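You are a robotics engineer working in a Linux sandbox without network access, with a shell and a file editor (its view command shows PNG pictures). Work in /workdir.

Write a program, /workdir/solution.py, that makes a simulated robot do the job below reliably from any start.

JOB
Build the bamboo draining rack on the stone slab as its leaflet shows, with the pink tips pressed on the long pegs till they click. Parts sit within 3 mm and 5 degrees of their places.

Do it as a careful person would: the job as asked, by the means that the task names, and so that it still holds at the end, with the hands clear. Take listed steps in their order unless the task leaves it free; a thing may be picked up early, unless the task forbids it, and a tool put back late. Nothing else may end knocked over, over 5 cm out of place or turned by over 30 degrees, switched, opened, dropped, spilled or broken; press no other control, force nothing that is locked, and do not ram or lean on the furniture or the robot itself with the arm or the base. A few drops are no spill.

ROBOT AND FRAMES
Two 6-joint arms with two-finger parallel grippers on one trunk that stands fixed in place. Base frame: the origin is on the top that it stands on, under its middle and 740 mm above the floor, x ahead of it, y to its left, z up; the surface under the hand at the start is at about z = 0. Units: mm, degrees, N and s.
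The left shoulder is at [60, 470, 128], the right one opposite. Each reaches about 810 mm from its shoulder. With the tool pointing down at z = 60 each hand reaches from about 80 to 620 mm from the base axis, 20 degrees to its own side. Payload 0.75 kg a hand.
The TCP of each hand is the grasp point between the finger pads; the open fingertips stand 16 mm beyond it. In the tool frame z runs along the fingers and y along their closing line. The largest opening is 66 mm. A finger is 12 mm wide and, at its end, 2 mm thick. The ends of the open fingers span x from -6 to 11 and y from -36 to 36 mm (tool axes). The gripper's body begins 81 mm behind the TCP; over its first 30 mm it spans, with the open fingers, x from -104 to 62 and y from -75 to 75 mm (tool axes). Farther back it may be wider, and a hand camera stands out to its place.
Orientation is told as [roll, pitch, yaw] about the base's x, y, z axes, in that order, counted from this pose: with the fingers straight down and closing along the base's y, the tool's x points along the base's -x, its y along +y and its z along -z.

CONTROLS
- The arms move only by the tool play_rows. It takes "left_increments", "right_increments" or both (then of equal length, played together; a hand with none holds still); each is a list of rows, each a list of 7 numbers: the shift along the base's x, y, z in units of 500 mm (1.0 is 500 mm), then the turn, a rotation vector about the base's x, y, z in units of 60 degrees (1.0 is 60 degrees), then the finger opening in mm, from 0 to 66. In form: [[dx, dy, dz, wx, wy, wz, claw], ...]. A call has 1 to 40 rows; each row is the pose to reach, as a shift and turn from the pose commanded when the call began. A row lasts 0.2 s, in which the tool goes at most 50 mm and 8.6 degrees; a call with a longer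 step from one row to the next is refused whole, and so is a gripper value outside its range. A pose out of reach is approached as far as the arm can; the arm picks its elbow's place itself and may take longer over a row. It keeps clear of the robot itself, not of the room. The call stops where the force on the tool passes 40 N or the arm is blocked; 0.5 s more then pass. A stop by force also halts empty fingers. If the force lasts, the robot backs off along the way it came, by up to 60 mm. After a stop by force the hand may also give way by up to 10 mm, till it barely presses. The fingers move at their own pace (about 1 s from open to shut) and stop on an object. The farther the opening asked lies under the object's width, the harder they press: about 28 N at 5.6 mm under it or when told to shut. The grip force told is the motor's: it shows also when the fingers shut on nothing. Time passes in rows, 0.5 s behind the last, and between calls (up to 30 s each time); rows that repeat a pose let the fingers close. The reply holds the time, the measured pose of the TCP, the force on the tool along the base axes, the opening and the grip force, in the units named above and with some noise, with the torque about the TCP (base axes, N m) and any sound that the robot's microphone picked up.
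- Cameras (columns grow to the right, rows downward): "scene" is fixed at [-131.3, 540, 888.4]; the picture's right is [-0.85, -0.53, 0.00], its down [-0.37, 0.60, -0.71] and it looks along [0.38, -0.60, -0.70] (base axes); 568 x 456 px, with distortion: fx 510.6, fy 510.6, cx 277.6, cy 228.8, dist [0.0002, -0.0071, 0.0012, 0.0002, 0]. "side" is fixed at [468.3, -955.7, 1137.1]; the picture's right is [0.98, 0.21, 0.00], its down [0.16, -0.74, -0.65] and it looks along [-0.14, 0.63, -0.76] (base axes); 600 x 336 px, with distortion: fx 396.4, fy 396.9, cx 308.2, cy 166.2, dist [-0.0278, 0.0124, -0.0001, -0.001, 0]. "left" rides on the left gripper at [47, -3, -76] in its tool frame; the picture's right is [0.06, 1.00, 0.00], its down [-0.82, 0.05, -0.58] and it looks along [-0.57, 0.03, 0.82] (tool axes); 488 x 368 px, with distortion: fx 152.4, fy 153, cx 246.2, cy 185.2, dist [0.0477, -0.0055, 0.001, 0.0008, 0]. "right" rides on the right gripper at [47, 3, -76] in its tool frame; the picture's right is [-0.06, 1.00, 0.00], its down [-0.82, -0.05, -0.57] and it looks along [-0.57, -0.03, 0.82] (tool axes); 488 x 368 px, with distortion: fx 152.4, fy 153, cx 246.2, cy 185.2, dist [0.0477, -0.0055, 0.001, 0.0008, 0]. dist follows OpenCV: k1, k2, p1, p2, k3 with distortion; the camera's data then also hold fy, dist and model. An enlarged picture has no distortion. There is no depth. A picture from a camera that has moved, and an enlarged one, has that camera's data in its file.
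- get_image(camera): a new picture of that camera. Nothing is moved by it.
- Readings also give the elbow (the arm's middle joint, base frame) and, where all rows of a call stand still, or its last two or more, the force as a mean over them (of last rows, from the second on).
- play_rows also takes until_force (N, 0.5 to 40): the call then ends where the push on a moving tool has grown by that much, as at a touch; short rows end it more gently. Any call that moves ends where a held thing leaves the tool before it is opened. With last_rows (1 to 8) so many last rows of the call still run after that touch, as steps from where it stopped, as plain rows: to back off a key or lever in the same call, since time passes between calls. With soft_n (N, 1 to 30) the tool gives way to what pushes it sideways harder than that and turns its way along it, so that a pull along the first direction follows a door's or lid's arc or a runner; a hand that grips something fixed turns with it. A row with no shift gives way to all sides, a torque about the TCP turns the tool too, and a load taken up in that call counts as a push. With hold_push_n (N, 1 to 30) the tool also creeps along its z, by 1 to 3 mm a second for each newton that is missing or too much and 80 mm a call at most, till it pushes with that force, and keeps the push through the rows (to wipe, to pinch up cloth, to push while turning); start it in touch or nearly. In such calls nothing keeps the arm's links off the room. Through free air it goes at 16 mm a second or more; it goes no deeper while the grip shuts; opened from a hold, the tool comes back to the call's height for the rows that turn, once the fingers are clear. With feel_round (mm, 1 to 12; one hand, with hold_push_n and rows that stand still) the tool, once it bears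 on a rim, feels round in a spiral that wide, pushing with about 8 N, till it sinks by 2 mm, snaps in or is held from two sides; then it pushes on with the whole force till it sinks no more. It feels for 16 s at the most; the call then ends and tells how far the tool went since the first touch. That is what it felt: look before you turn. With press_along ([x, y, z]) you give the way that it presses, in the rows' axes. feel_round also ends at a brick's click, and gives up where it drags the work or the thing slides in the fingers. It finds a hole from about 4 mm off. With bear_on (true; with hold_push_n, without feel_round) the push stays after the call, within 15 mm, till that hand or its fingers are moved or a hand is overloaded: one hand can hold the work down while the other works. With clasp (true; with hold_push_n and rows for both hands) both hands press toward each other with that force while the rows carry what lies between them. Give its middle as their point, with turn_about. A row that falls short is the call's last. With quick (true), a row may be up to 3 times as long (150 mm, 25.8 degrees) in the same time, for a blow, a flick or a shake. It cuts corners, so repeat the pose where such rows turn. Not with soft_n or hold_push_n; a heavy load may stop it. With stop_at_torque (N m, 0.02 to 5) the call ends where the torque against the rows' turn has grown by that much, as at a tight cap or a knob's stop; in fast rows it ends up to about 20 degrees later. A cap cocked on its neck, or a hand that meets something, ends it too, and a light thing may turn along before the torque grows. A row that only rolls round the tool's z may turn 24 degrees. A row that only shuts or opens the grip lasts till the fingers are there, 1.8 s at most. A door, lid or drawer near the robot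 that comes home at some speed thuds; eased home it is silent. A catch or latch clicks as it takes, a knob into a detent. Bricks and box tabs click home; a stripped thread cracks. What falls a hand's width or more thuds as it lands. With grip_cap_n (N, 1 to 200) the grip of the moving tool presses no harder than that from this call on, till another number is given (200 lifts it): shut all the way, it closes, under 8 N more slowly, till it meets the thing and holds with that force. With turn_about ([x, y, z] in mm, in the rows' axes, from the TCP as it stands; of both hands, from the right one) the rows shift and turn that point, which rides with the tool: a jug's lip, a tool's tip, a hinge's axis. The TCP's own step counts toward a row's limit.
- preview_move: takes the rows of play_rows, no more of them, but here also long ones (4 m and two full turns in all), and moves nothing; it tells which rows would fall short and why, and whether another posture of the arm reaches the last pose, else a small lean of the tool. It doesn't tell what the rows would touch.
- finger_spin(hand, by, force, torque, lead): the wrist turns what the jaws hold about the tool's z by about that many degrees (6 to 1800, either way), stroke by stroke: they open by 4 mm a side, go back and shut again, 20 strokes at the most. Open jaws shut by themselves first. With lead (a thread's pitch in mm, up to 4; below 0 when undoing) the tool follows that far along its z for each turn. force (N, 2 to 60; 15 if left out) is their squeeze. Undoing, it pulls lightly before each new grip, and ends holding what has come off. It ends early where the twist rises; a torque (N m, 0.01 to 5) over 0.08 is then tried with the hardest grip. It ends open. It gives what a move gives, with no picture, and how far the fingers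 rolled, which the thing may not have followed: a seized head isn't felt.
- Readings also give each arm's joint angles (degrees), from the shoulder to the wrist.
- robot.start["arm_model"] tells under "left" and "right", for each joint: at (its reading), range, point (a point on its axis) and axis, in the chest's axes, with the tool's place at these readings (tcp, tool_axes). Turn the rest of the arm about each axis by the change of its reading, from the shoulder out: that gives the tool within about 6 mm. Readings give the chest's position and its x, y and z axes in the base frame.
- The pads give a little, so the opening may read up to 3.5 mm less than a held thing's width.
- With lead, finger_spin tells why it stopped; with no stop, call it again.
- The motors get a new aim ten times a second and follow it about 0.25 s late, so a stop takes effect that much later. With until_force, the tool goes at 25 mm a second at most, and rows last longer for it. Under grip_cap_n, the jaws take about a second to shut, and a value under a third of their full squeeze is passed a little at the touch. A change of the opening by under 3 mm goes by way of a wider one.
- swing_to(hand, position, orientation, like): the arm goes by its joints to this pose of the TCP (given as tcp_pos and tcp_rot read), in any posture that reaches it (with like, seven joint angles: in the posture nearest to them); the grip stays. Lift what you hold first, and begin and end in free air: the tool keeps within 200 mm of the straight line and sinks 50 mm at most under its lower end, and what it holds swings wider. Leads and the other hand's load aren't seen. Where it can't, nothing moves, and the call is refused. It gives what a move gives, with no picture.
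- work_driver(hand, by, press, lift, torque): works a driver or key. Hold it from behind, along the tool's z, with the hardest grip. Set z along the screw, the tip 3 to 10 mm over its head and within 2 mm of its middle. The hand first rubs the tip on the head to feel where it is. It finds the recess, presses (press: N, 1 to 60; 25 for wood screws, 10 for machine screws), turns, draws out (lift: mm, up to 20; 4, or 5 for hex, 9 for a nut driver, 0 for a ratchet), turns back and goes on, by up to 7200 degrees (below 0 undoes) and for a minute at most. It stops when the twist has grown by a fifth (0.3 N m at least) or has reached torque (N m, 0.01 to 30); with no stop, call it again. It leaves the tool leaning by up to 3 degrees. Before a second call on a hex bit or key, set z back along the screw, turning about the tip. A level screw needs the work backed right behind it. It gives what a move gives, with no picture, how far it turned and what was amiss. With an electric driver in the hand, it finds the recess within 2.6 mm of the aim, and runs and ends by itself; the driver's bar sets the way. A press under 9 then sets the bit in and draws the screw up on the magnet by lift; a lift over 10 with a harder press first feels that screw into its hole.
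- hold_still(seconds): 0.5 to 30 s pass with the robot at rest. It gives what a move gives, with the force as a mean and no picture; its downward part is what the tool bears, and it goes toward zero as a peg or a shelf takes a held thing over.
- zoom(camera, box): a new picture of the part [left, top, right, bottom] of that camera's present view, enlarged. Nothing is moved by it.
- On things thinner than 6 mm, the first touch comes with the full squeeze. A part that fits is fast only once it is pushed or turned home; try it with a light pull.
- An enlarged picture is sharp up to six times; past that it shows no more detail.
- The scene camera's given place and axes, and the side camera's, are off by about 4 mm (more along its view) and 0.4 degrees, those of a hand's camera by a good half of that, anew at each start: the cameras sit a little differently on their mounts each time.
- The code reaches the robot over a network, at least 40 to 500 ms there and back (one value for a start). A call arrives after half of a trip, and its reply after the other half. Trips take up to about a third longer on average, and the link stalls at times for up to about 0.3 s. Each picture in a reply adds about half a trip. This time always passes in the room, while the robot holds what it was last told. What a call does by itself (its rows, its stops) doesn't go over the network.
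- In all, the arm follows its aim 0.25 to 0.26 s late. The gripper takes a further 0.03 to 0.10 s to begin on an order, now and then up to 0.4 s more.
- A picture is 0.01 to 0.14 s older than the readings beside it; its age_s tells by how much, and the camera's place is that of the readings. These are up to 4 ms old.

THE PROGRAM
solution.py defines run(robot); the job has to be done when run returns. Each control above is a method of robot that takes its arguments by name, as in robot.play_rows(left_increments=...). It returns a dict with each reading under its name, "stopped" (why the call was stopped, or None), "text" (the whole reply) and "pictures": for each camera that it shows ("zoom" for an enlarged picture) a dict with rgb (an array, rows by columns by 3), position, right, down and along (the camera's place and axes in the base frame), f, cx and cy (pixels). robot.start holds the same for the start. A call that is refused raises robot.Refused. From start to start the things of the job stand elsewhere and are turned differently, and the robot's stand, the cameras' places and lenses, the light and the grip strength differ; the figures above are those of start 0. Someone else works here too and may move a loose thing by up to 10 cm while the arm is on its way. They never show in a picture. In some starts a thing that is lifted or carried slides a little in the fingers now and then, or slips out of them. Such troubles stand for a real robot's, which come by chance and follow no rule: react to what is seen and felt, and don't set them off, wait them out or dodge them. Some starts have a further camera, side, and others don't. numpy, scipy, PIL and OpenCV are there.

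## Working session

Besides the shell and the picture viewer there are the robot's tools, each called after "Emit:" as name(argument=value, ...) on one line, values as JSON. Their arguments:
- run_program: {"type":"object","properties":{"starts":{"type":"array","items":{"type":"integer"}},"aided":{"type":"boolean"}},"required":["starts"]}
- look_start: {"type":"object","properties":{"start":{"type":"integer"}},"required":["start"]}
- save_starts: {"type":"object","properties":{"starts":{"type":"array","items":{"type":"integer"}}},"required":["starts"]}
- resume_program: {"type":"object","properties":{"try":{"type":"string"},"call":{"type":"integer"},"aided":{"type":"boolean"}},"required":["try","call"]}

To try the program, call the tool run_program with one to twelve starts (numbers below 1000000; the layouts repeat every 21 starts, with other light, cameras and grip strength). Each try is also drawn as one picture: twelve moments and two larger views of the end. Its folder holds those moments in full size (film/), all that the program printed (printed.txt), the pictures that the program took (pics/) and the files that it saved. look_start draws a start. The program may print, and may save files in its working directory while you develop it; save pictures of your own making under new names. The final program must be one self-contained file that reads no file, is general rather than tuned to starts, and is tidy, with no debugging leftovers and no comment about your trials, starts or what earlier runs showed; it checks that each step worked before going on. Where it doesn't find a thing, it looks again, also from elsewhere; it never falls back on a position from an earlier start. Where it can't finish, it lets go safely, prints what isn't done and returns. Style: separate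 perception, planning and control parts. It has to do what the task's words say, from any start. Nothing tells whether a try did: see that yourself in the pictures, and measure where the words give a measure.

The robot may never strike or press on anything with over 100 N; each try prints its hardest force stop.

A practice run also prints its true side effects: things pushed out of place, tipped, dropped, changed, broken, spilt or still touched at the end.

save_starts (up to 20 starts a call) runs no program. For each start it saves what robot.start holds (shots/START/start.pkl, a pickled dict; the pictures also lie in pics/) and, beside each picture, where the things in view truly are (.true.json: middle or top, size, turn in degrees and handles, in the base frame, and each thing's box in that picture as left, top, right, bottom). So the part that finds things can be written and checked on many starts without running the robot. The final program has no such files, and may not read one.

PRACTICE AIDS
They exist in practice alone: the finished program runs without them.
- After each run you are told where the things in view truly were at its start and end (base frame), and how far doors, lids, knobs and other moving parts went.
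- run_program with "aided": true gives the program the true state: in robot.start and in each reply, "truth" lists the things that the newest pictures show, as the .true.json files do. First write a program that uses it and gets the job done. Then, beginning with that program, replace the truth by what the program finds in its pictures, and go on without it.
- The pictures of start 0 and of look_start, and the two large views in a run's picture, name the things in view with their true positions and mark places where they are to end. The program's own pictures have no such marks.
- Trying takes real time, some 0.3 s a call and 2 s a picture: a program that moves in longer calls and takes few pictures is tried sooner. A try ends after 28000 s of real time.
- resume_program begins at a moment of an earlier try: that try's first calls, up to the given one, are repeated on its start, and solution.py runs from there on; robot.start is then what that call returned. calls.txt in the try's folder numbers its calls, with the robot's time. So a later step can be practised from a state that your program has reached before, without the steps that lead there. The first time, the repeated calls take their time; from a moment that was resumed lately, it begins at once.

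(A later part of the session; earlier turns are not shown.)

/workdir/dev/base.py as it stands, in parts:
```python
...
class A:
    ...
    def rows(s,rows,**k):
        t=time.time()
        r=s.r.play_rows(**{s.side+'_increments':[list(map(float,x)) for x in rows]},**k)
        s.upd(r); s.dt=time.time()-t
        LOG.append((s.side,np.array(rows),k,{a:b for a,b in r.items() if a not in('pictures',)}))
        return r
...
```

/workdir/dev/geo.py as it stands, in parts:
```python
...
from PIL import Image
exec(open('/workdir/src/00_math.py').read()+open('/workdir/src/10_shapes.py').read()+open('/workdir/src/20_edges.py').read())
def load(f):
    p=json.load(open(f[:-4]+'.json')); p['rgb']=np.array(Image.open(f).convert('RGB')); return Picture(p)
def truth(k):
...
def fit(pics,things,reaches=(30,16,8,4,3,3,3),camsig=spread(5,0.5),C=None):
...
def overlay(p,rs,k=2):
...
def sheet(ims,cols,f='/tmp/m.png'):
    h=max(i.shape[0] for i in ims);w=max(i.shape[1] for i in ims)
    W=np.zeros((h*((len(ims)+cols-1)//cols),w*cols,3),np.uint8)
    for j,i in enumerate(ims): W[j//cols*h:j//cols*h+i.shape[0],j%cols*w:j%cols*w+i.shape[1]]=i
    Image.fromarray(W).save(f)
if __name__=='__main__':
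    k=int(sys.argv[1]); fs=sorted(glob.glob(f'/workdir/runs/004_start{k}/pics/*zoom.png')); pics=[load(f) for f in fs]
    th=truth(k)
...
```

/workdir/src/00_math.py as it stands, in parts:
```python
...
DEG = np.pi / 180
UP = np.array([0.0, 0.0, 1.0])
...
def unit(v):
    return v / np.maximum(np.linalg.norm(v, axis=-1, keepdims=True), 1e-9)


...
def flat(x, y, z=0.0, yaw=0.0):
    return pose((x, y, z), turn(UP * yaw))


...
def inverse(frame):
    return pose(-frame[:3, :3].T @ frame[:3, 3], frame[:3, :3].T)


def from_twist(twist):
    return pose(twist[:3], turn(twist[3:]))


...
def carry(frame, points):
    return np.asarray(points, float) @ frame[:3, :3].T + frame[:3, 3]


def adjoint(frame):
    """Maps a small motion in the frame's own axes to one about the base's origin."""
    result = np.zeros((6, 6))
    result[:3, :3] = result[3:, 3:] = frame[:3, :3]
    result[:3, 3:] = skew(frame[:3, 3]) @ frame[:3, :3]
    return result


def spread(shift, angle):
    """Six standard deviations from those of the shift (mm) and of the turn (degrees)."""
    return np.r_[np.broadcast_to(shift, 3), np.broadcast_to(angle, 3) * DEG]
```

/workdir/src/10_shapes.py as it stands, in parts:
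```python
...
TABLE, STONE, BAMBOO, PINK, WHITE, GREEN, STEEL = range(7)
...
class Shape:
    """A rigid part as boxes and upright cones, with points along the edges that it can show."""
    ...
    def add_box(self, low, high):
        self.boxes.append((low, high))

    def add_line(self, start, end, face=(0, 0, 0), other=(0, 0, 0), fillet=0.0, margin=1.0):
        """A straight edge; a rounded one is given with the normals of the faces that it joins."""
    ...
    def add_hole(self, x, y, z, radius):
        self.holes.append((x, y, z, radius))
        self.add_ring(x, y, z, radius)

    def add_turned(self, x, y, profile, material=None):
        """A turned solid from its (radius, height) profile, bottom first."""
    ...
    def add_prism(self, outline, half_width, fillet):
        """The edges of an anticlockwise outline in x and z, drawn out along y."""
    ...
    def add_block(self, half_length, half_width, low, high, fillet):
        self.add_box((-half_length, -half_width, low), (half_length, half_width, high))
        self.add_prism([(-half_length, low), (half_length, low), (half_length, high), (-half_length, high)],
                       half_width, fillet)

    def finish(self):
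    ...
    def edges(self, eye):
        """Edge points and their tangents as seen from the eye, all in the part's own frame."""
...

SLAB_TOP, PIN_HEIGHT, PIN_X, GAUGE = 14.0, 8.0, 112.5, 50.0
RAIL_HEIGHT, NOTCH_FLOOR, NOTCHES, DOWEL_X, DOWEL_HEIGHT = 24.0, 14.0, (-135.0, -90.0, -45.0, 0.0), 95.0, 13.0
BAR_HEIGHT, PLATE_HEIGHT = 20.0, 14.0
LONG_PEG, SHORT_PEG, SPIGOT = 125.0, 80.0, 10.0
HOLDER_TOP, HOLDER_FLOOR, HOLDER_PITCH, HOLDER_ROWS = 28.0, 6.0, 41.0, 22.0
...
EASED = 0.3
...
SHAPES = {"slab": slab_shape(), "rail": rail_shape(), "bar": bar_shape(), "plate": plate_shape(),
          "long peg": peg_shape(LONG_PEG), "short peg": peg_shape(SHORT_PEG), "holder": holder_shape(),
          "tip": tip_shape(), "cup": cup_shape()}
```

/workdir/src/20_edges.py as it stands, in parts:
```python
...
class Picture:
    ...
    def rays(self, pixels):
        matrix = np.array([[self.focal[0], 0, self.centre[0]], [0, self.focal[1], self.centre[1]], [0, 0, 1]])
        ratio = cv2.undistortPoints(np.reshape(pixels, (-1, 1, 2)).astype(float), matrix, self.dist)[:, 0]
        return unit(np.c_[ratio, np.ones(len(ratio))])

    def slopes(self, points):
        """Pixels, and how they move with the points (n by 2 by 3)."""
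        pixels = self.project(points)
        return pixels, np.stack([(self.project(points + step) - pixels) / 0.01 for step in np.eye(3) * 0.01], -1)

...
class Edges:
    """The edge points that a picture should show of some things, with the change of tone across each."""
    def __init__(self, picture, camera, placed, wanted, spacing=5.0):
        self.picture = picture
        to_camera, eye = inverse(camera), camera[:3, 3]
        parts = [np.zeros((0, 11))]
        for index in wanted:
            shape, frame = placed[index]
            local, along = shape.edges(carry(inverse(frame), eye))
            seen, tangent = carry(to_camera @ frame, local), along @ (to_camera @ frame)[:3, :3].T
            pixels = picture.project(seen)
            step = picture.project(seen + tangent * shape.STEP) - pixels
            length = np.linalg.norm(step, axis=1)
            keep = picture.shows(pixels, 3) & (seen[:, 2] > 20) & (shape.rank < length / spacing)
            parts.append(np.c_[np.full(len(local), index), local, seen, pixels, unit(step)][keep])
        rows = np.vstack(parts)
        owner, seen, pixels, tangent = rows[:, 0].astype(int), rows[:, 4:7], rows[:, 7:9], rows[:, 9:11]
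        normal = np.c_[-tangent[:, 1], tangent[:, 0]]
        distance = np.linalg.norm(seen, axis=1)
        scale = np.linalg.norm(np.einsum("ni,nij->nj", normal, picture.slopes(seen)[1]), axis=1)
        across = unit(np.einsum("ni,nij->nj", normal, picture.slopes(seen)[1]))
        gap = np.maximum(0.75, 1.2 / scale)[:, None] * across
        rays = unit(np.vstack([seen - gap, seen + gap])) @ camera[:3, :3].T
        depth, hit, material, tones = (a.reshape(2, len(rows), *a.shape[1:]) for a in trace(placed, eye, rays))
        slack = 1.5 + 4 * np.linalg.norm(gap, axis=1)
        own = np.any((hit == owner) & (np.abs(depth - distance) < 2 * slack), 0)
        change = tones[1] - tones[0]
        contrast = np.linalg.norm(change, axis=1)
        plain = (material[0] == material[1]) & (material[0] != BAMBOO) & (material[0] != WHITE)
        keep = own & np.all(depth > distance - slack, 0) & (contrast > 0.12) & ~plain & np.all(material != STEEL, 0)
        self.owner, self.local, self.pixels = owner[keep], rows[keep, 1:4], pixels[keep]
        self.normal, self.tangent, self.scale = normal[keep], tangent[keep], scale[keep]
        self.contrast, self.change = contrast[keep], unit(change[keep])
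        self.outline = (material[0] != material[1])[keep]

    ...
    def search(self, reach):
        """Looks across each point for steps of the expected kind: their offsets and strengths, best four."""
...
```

View /tmp/m.png

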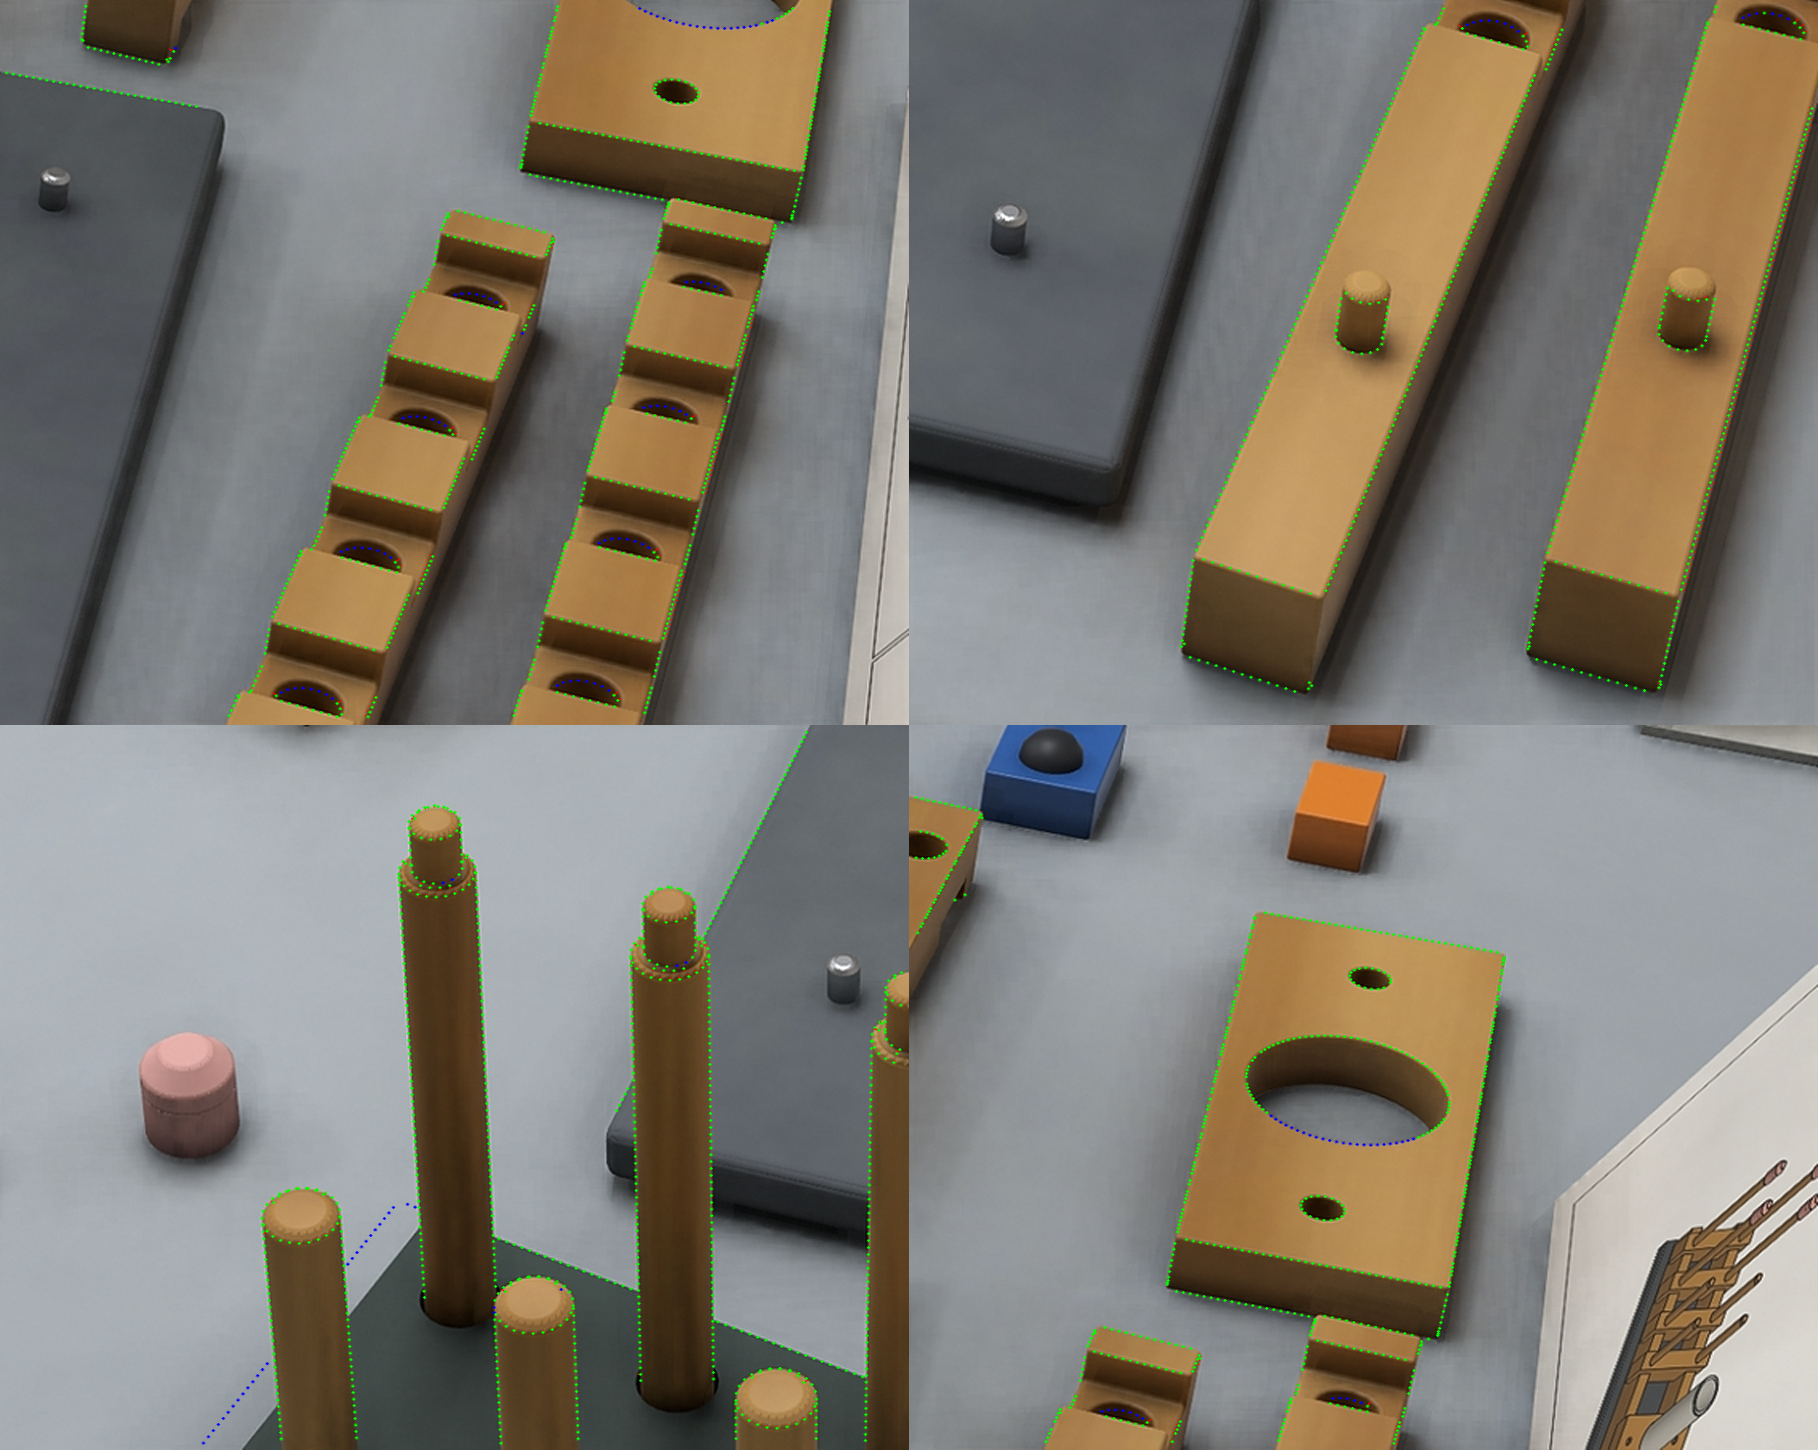

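```bash
cd /workdir; python3 - <<'EOF'
s=open('src/20_edges.py').read()
s=s.replace("np.zeros((0, 11))","np.zeros((0, 12))").replace("pixels, unit(step)][keep])","pixels, unit(step), np.arange(len(local))][keep])")
s=s.replace("        self.outline =","        self.index = rows[keep, 11].astype(int)\n        self.outline =")
open('src/20_edges.py','w').write(s)
s=open('src/10_shapes.py').read()
head,tail=s.split("SLAB_TOP, PIN_HEIGHT",1)
P=dict(SLAB_TOP=14,SLAB_L=160,SLAB_W=80,SLAB_R=2,RAIL_L=155,RAIL_W=11,RAIL_HEIGHT=24,NOTCH_FLOOR=16,NOTCH_W=10.5,N0=-135,NP=45,RHOLE=6.5,DOWEL_X=95,DOWEL_R=4,DOWEL_TOP=37,
 BAR_L=72,BAR_W=10,BAR_HEIGHT=20,LAP=8,LAP_W=11.5,GAUGE=50,BHOLE=6.5,PL_L=72,PL_W=29,PLATE_HEIGHT=14,PH=4.7,PB=22.5,PG=50,PEG_R=6,SP_R=4,SPIGOT=10,LP=125,SP=80,CH=1.0,CH2=1.5,
 HL=82,HW=38,HOLDER_TOP=26,TIP_R=8,TIP_H=18,TIP_S=14,TIP_T=4.5,CUP_R=22,CUP_H=106,CUP_I=19,EASED=.3)
import json; json.dump(P,open('dev/P.json','w'))
open('dev/pshapes.py','w').write('''
def build(P):
    globals().update(P)
    S={}
    shape = Shape(STONE)
    shape.add_box((-SLAB_L+.3, -SLAB_W+.3, 4), (SLAB_L-.3, SLAB_W-.3, SLAB_TOP - 0.3))
    for s in (-1, 1):
        shape.add_line((-160, s * SLAB_W, SLAB_TOP), (160, s * SLAB_W, SLAB_TOP), UP, (0, s, 0), SLAB_R, 6)
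        shape.add_line((s * SLAB_L, -80, SLAB_TOP), (s * SLAB_L, 80, SLAB_TOP), UP, (s, 0, 0), SLAB_R, 6)
    S['slab']=shape.finish()
    shape = Shape(BAMBOO)
    outline, ends = [(-RAIL_L, 0), (RAIL_L, 0), (RAIL_L, RAIL_HEIGHT)], [RAIL_L]
    for x in (N0+NP*np.arange(4))[::-1]:
        outline += [(x + NOTCH_W, RAIL_HEIGHT), (x + NOTCH_W, NOTCH_FLOOR), (x - NOTCH_W, NOTCH_FLOOR), (x - NOTCH_W, RAIL_HEIGHT)]
        ends += [x + NOTCH_W, x - NOTCH_W]
        shape.add_hole(x, 0, NOTCH_FLOOR, RHOLE)
    shape.add_prism(outline + [(-RAIL_L, RAIL_HEIGHT)], RAIL_W, EASED)
    shape.add_box((-RAIL_L, -RAIL_W, 0), (RAIL_L, RAIL_W, NOTCH_FLOOR))
    for high, low in np.reshape(ends + [-RAIL_L], (-1, 2)):
        shape.add_box((low, -RAIL_W, 0), (high, RAIL_W, RAIL_HEIGHT))
    shape.add_turned(DOWEL_X, 0, [(DOWEL_R, RAIL_HEIGHT), (DOWEL_R, DOWEL_TOP - 1), (DOWEL_R-1, DOWEL_TOP)])
    S['rail']=shape.finish()
    shape = Shape(BAMBOO)
    outline, lap = [(BAR_L, 0), (BAR_L, BAR_HEIGHT), (-BAR_L, BAR_HEIGHT), (-BAR_L, 0)], LAP
    for x in (-GAUGE, GAUGE):
        outline += [(x - LAP_W, 0), (x - LAP_W, lap), (x + LAP_W, lap), (x + LAP_W, 0)]
        shape.add_hole(x, 0, BAR_HEIGHT, BHOLE)
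    shape.add_prism(outline, BAR_W, EASED)
    shape.add_box((-BAR_L, -BAR_W, lap), (BAR_L, BAR_W, BAR_HEIGHT))
    for low, high in ((-BAR_L, -GAUGE - LAP_W), (LAP_W - GAUGE, GAUGE - LAP_W), (GAUGE + LAP_W, BAR_L)):
        shape.add_box((low, -BAR_W, 0), (high, BAR_W, lap))
    S['bar']=shape.finish()
    shape = Shape(BAMBOO)
    shape.add_block(PL_L, PL_W, 0, PLATE_HEIGHT, EASED)
    for x, radius in ((-PG, PH), (0, PB), (PG, PH)):
        shape.add_hole(x, 0, PLATE_HEIGHT, radius)
    S['plate']=shape.finish()
    shape = Shape(BAMBOO); neck=LP-SPIGOT
    shape.add_turned(0, 0, [(4.5, 0), (PEG_R, 1.5),(PEG_R, neck - 1), (PEG_R-1, neck), (SP_R, neck), (SP_R, LP - CH), (SP_R-CH, LP)])
    S['long peg']=shape.finish()
    shape = Shape(BAMBOO)
    shape.add_turned(0, 0, [(4.5, 0), (PEG_R, 1.5),(PEG_R, SP - CH2), (PEG_R-CH2, SP)])
    S['short peg']=shape.finish()
    shape = Shape(GREEN); shape.add_block(HL, HW, 0, HOLDER_TOP, 0.0); S['holder']=shape.finish()
    shape = Shape(PINK); shape.add_turned(0, 0, [(TIP_R, 0), (TIP_R, TIP_S), (TIP_T, TIP_H)]); S['tip']=shape.finish()
    shape = Shape(WHITE); shape.add_turned(0, 0, [(CUP_R - 2, 0), (CUP_R, 2), (CUP_R, CUP_H)]); shape.add_hole(0, 0, CUP_H, CUP_I); S['cup']=shape.finish()
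    return S
''')
EOF
cat > dev/geofit.py <<'EOF'
exec(open('/workdir/dev/geo.py').read().split("if __name__")[0]); exec(open('/workdir/dev/pshapes.py').read())
P={k:v+0.00137*(i%7+1) for i,(k,v) in enumerate(json.load(open('/workdir/dev/P.json')).items())}; names=list(P)
SHAPES.update(build(P))
def blobs(pics,cam_x):
    out=[]
    for p in pics:
        t=p.tones; m=((t[...,1]>.2)&(t[...,2]<-.12)).astype(np.uint8); m=cv2.morphologyEx(m,cv2.MORPH_OPEN,np.ones((9,9),np.uint8))
        n,l,st,c=cv2.connectedComponentsWithStats(m); cam=p.told@from_twist(cam_x)
        for i in range(1,n):
            r=cam[:3,:3]@p.rays(c[i])[0]; d=(9-cam[2,3])/r[2]; X=cam[:3,3]+r*d
            a=st[i,4]*(d/p.focal[0])**2
            if 170<a<450 and all(np.linalg.norm(X[:2]-o)>15 for o in out): out.append(X[:2])
    return out
data=[]
for k in (12,13,17):
    pics=[load(f) for f in sorted(glob.glob(f'/workdir/runs/004_start{k}/pics/*zoom.png'))]; th=truth(k)
    x,res,placed=fit(pics,th)
    th+=[['tip',flat(*b)] for b in blobs(pics,x[:6])]
    if k==13: th.append(['cup',flat(454,-362)])
    if k==17:
        p=pics[12]; cam=p.told@from_twist(x[:6]); r=cam[:3,:3]@p.rays([193,58])[0]; X=cam[:3,3]+r*(106-cam[2,3])/r[2]; th.append(['cup',flat(*X[:2])])
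    x,res,placed=fit(pics,th)
    data.append([pics,th,x]); print(k,[t[0] for t in th if t[0] in('tip','cup')],x[:3],x[3:6]/DEG)
m=len(names)
for it,reach in enumerate((12,12,8,6,4,3,3)):
    base=build(P); dS=[build({**P,n:P[n]+1e-5}) for n in names]; build(P)
    HP=np.eye(m)/4; gP=np.zeros(m); keep=[]; rms=[]
    for D_ in data:
        pics,things,x=D_; n=len(things)
        sig=np.r_[spread(8,.5),np.concatenate([spread([.4,.4,.001],[1.5,1.5,1e-3]) if 'peg' in k else spread([10,10,1e-3],[1e-3,1e-3,1e-3 if k!='holder' else 1]) if k in('tip','cup','holder') else spread([.3,.3,1e-3],[1e-3,1e-3,.4]) for k,_ in things])]
        H=np.diag(np.r_[1/sig**2,np.zeros(m)]); g=np.r_[-x/sig**2,np.zeros(m)]
        placed=[(base[k],T@from_twist(x[6+6*i:12+6*i])) for i,(k,T) in enumerate(things)]; RS=[]
        for p in pics:
            cam=p.told@from_twist(x[:6]); e=Edges(p,cam,placed,range(n),3)
            if not len(e): RS.append(None); continue
            off,st=e.search(reach)
            j=np.argmax(st*np.exp(-.5*(off/(reach*.6))**2),1); r=off[np.arange(len(e)),j]; s=st[np.arange(len(e)),j]
            W=np.array([carry(placed[o][1],l) for o,l in zip(e.owner,e.local)])
            _,D=p.slopes(carry(inverse(cam),W)); gr=np.einsum('ni,nij->nj',e.normal,D)@cam[:3,:3].T
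            row=np.c_[gr,np.cross(W,gr)]
            J=np.zeros((len(e),len(x)+m)); J[:,:6]=-row@adjoint(cam)
            for i in set(e.owner):
                sel=e.owner==i; T=placed[i][1]; J[sel,6+6*i:12+6*i]=row[sel]@adjoint(T)
                eye=carry(inverse(T),cam[:3,3]); kind=things[i][0]; b=base[kind].edges(eye)[0]
                for q in range(m):
                    if np.array_equal(dS[q][kind].rows,base[kind].rows) or dS[q][kind].rows.shape!=base[kind].rows.shape: continue
                    dp=np.clip((dS[q][kind].edges(eye)[0]-b)[e.index[sel]]/1e-5,-5,5)
                    J[sel,len(x)+q]=np.sum((dp@T[:3,:3].T)*gr[sel],1)
            w=(s>.25)/(1+(r/(reach*.4))**2)/max(1,reach/4)**2*.3
            H+=J.T@(J*w[:,None]); g+=J.T@(w*r); rms+=list(r[s>.25]); RS.append((e,r,s))
        a=len(x); Hi=np.linalg.inv(H[:a,:a]); HP+=H[a:,a:]-H[a:,:a]@Hi@H[:a,a:]; gP+=g[a:]-H[a:,:a]@Hi@g[:a]; keep.append((Hi,H[:a,a:],g[:a],RS))
    for fx in ('LP','RAIL_L'): HP[names.index(fx),names.index(fx)]+=1e6
    dP=np.linalg.solve(HP,gP)
    for D_,(Hi,B,g,_) in zip(data,keep): D_[2]=D_[2]+Hi@(g-B@dP)
    for n,d in zip(names,dP): P[n]+=d
    print(it,np.median(np.abs(rms)))
sd=np.sqrt(np.diag(np.linalg.inv(HP)))
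print(', '.join(f'{n}={P[n]:.2f}({s:.2f})' for n,s in zip(names,sd)))
for D_ in data: print(D_[2][:3],D_[2][3:6]/DEG)
sheet([overlay(data[a][0][b],keep[a][3][b],1.6) for a,b in ((0,9),(2,12),(1,12),(2,7))],2)
EOF
export OMP_NUM_THREADS=1 OPENBLAS_NUM_THREADS=1; time python3 dev/geofit.py
```

```text
12 ['tip', 'tip'] [ -0.40462692  -7.02384975 -15.4372705 ] [-0.09802197  0.09027676  0.07898422]
13 ['tip', 'tip', 'tip', 'tip', 'cup'] [  6.70411427   0.35276186 -11.99363069] [ 0.06895226 -0.47136867  0.07786987]
17 ['tip', 'cup'] [11.5680658   2.05760178 -8.10823971] [-0.01728588 -0.69712382  0.1395729 ]
0 0.3041255291190773
1 0.31165140668291436
2 0.22015736291831506
3 0.19167523146360593
4 0.1826282177635804
5 0.1709018980256955
6 0.1670050680768268
SLAB_TOP=13.40(0.79), SLAB_L=160.27(0.14), SLAB_W=80.07(0.33), SLAB_R=2.57(1.75), RAIL_L=155.01(0.00), RAIL_W=10.87(0.02), RAIL_HEIGHT=23.53(0.08), NOTCH_FLOOR=15.41(0.07), NOTCH_W=10.34(0.04), N0=-134.97(0.08), NP=45.04(0.02), RHOLE=6.54(0.03), DOWEL_X=95.05(0.10), DOWEL_R=3.88(0.04), DOWEL_TOP=36.56(0.15), BAR_L=71.95(0.07), BAR_W=9.96(0.03), BAR_HEIGHT=19.44(0.09), LAP=5.81(0.23), LAP_W=11.71(0.25), GAUGE=50.06(0.07), BHOLE=6.47(0.04), PL_L=71.91(0.08), PL_W=28.96(0.03), PLATE_HEIGHT=13.61(0.10), PH=4.62(0.08), PB=22.41(0.06), PG=50.04(0.13), PEG_R=5.88(0.01), SP_R=3.96(0.03), SPIGOT=11.46(0.32), LP=125.01(0.00), SP=78.15(0.51), CH=2.88(0.31), CH2=-0.03(0.03), HL=79.11(1.89), HW=36.97(0.15), HOLDER_TOP=26.13(1.01), TIP_R=8.41(0.07), TIP_H=14.68(0.25), TIP_S=14.72(0.28), TIP_T=8.44(0.09), CUP_R=21.43(0.07), CUP_H=101.95(1.69), CUP_I=18.03(0.07), EASED=0.29(0.10)
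[-4.31473008 -1.10932493 -6.24211372] [ 0.17578085  0.35455284 -0.06674325]
[  2.97809541   2.62219291 -10.90481744] [ 0.17814273 -0.29668447  0.09949197]
[13.82793451 12.24707808  6.06711317] [ 0.5004914  -0.89270621 -0.04889729]
real	1m5.816s
user	1m3.304s
sys	0m2.441s
```

View /tmp/m.png

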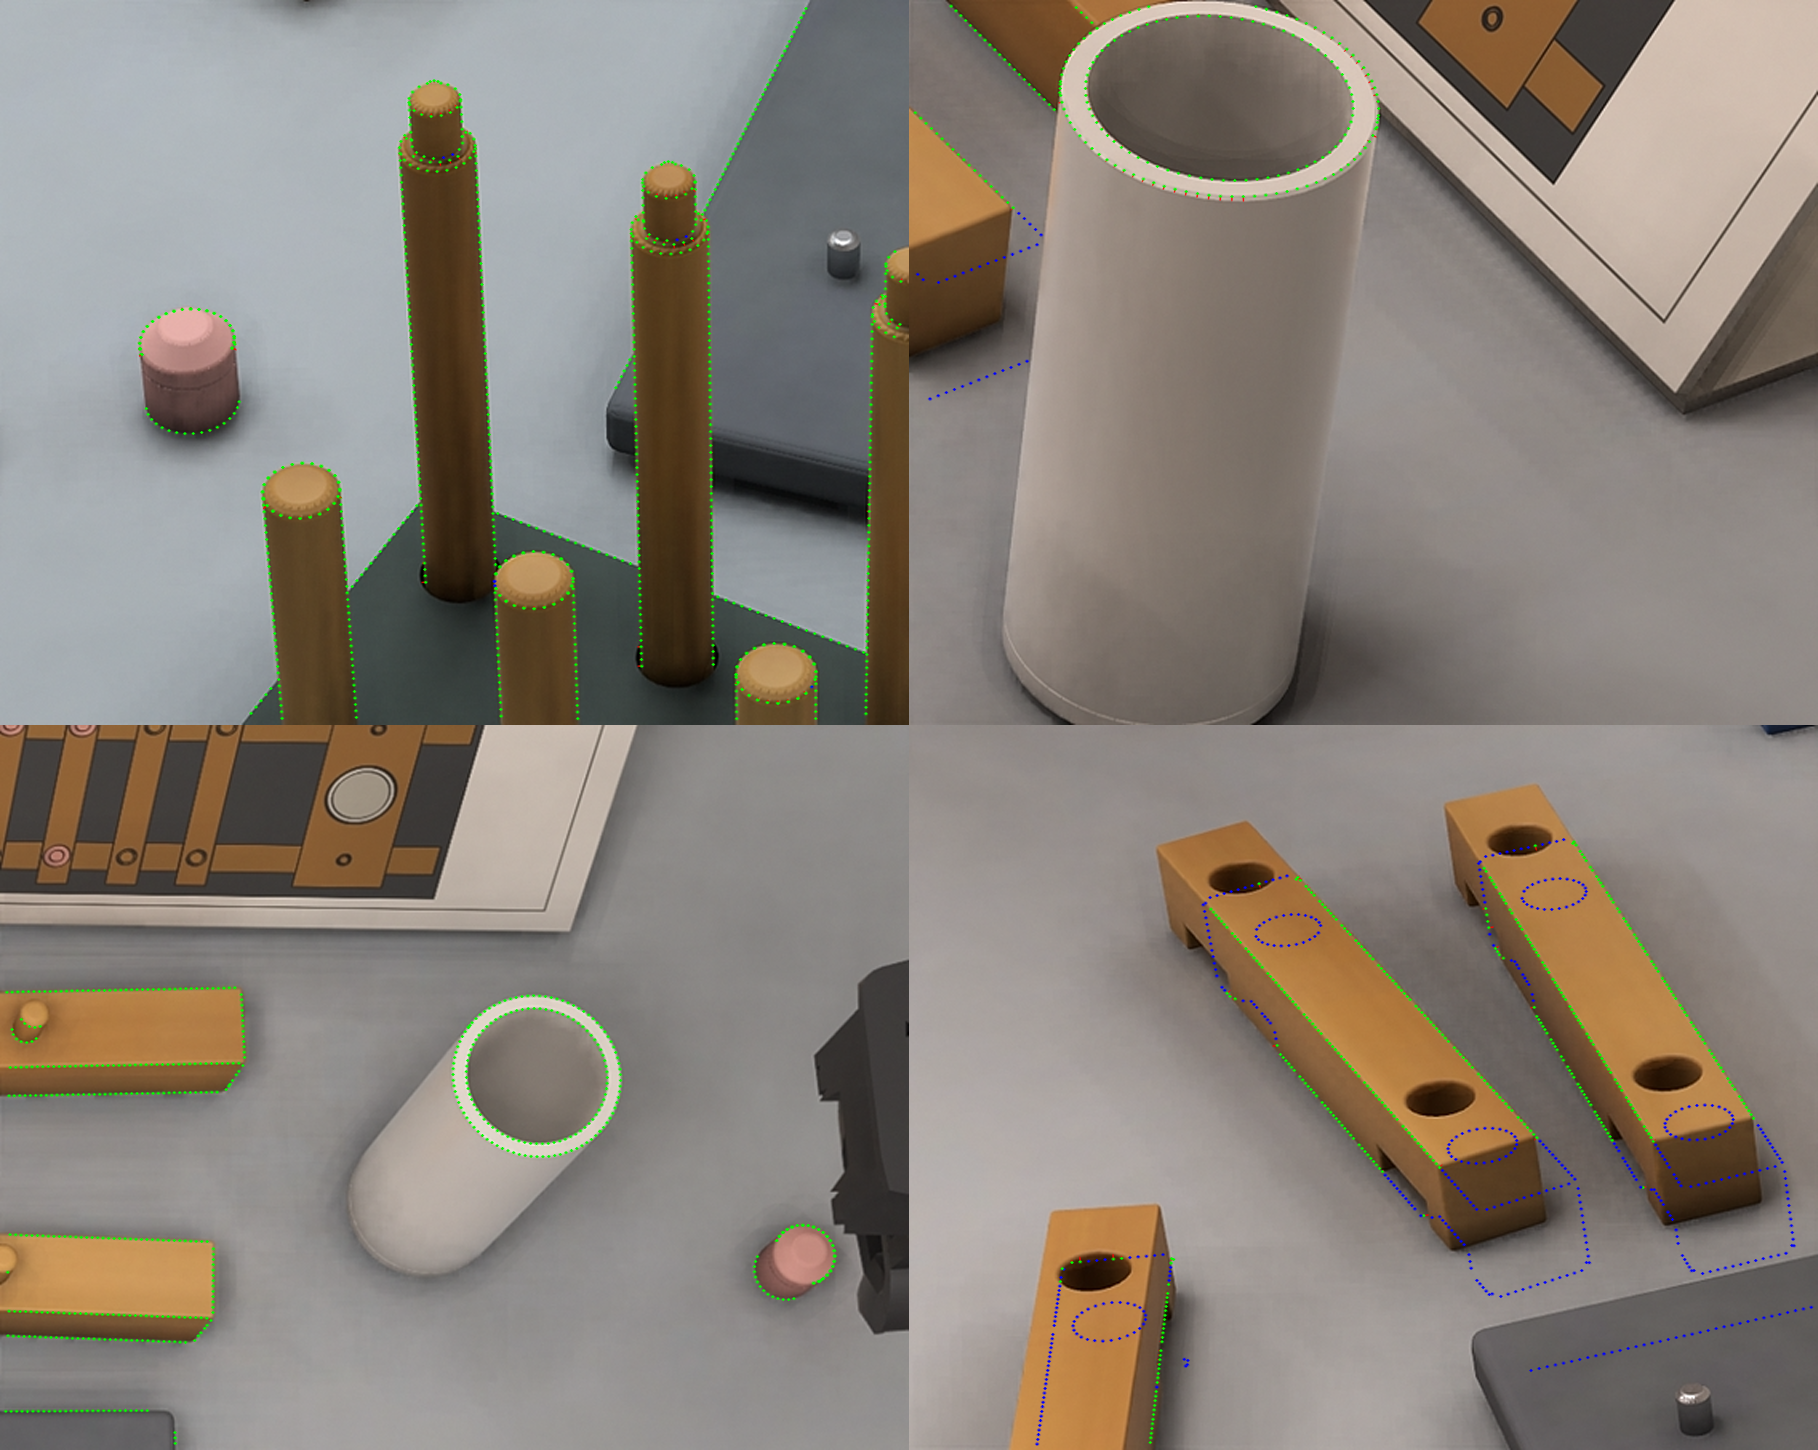

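```bash
cd /workdir; python3 - <<'EOF'
s=open('src/20_edges.py').read()
a=s.index("        slack = 1.5"); b=s.index("        change = tones[1]")
s=s[:a]+"""        slack = 1.0 + 3 * np.linalg.norm(gap, axis=1)
        clear, own = depth > distance - slack, (hit == owner) & (depth < distance + 25)
        visible = np.any(clear, 0) & np.any(own, 0) & np.all(clear | own, 0)
"""+s[b:]
s=s.replace("keep = own & np.all(depth > distance - slack, 0) & (contrast","keep = visible & (contrast")
open('src/20_edges.py','w').write(s)
import json
P=json.load(open('dev/P.json')); P.update(HL=80,HW=37,TIP_R=8.5,TIP_H=18,TIP_S=14.5,TIP_T=4.7,CUP_R=21.7,CUP_I=18,CUP_H=105,LAP=7,SPIGOT=11); json.dump(P,open('dev/P.json','w'))
s=open('dev/geofit.py').read()
s=s.replace("th=truth(k)\n    x,res,placed=fit(pics,th)","th=truth(k)\n    x,res,placed=fit(pics,th,(80,50,30,16,8,4,3))").replace("    x,res,placed=fit(pics,th)\n    data","    x,res,placed=fit(pics,th,(80,50,30,16,8,4,3))\n    data").replace("(12,12,8,6,4,3,3)","(8,5,4,3,3)").replace("('LP','RAIL_L')","('LP','RAIL_L','SP','SLAB_R')")
s=s.replace("((0,9),(2,12),(1,12),(2,7))","((0,9),(2,12),(0,10),(2,7))")
open('dev/geofit.py','w').write(s)
EOF
export OMP_NUM_THREADS=1 OPENBLAS_NUM_THREADS=1; time python3 dev/geofit.py; python3 -c "
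from PIL import Image
i=Image.open('/tmp/m.png'); i.resize((i.width*2//3,i.height*2//3),Image.LANCZOS).save('/tmp/m.png')"
```

```text
12 ['tip', 'tip'] [ -6.63108254  -7.24191885 -11.43614537] [-0.17223637  0.4543784  -0.25148342]
13 ['tip', 'tip', 'tip', 'tip', 'cup'] [  5.59073631  -0.24032657 -11.89317113] [ 0.0424408  -0.42261118  0.08626929]
17 ['tip', 'cup'] [ -1.02732636  -4.20260621 -10.43346144] [-0.79749819  0.24323866 -0.11544203]
0 0.3217262168085744
1 0.2081761743793925
2 0.19415081760474842
3 0.19129718935323375
4 0.18608285886938325
SLAB_TOP=12.90(0.18), SLAB_L=160.23(0.07), SLAB_W=79.94(0.20), SLAB_R=2.01(0.00), RAIL_L=155.01(0.00), RAIL_W=10.80(0.01), RAIL_HEIGHT=23.26(0.05), NOTCH_FLOOR=15.23(0.05), NOTCH_W=10.46(0.03), N0=-135.02(0.06), NP=45.05(0.02), RHOLE=6.53(0.02), DOWEL_X=95.17(0.07), DOWEL_R=3.93(0.03), DOWEL_TOP=36.65(0.10), BAR_L=71.84(0.05), BAR_W=9.84(0.02), BAR_HEIGHT=19.18(0.05), LAP=6.08(0.11), LAP_W=11.84(0.13), GAUGE=50.04(0.05), BHOLE=6.43(0.03), PL_L=71.81(0.06), PL_W=29.03(0.03), PLATE_HEIGHT=13.47(0.07), PH=4.61(0.07), PB=22.40(0.05), PG=50.02(0.11), PEG_R=5.94(0.01), SP_R=3.89(0.02), SPIGOT=9.37(0.05), LP=125.01(0.00), SP=80.01(0.00), CH=0.16(0.03), CH2=0.24(0.03), HL=78.25(1.89), HW=36.97(0.15), HOLDER_TOP=26.06(1.01), TIP_R=8.48(0.05), TIP_H=14.69(0.26), TIP_S=14.48(0.24), TIP_T=8.37(0.11), CUP_R=21.44(0.07), CUP_H=104.71(1.68), CUP_I=17.98(0.07), EASED=-0.09(0.06)
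[-5.98540343 -2.36423537 -6.63489993] [ 0.08408217  0.44627261 -0.1610957 ]
[  2.1844932    4.78641114 -10.31572559] [ 0.28698846 -0.25783057  0.09162027]
[-1.4960669   2.44629591 -1.89430016] [-0.44318686  0.24037307 -0.17209252]
real	1m1.792s
user	0m59.704s
sys	0m2.031s
```

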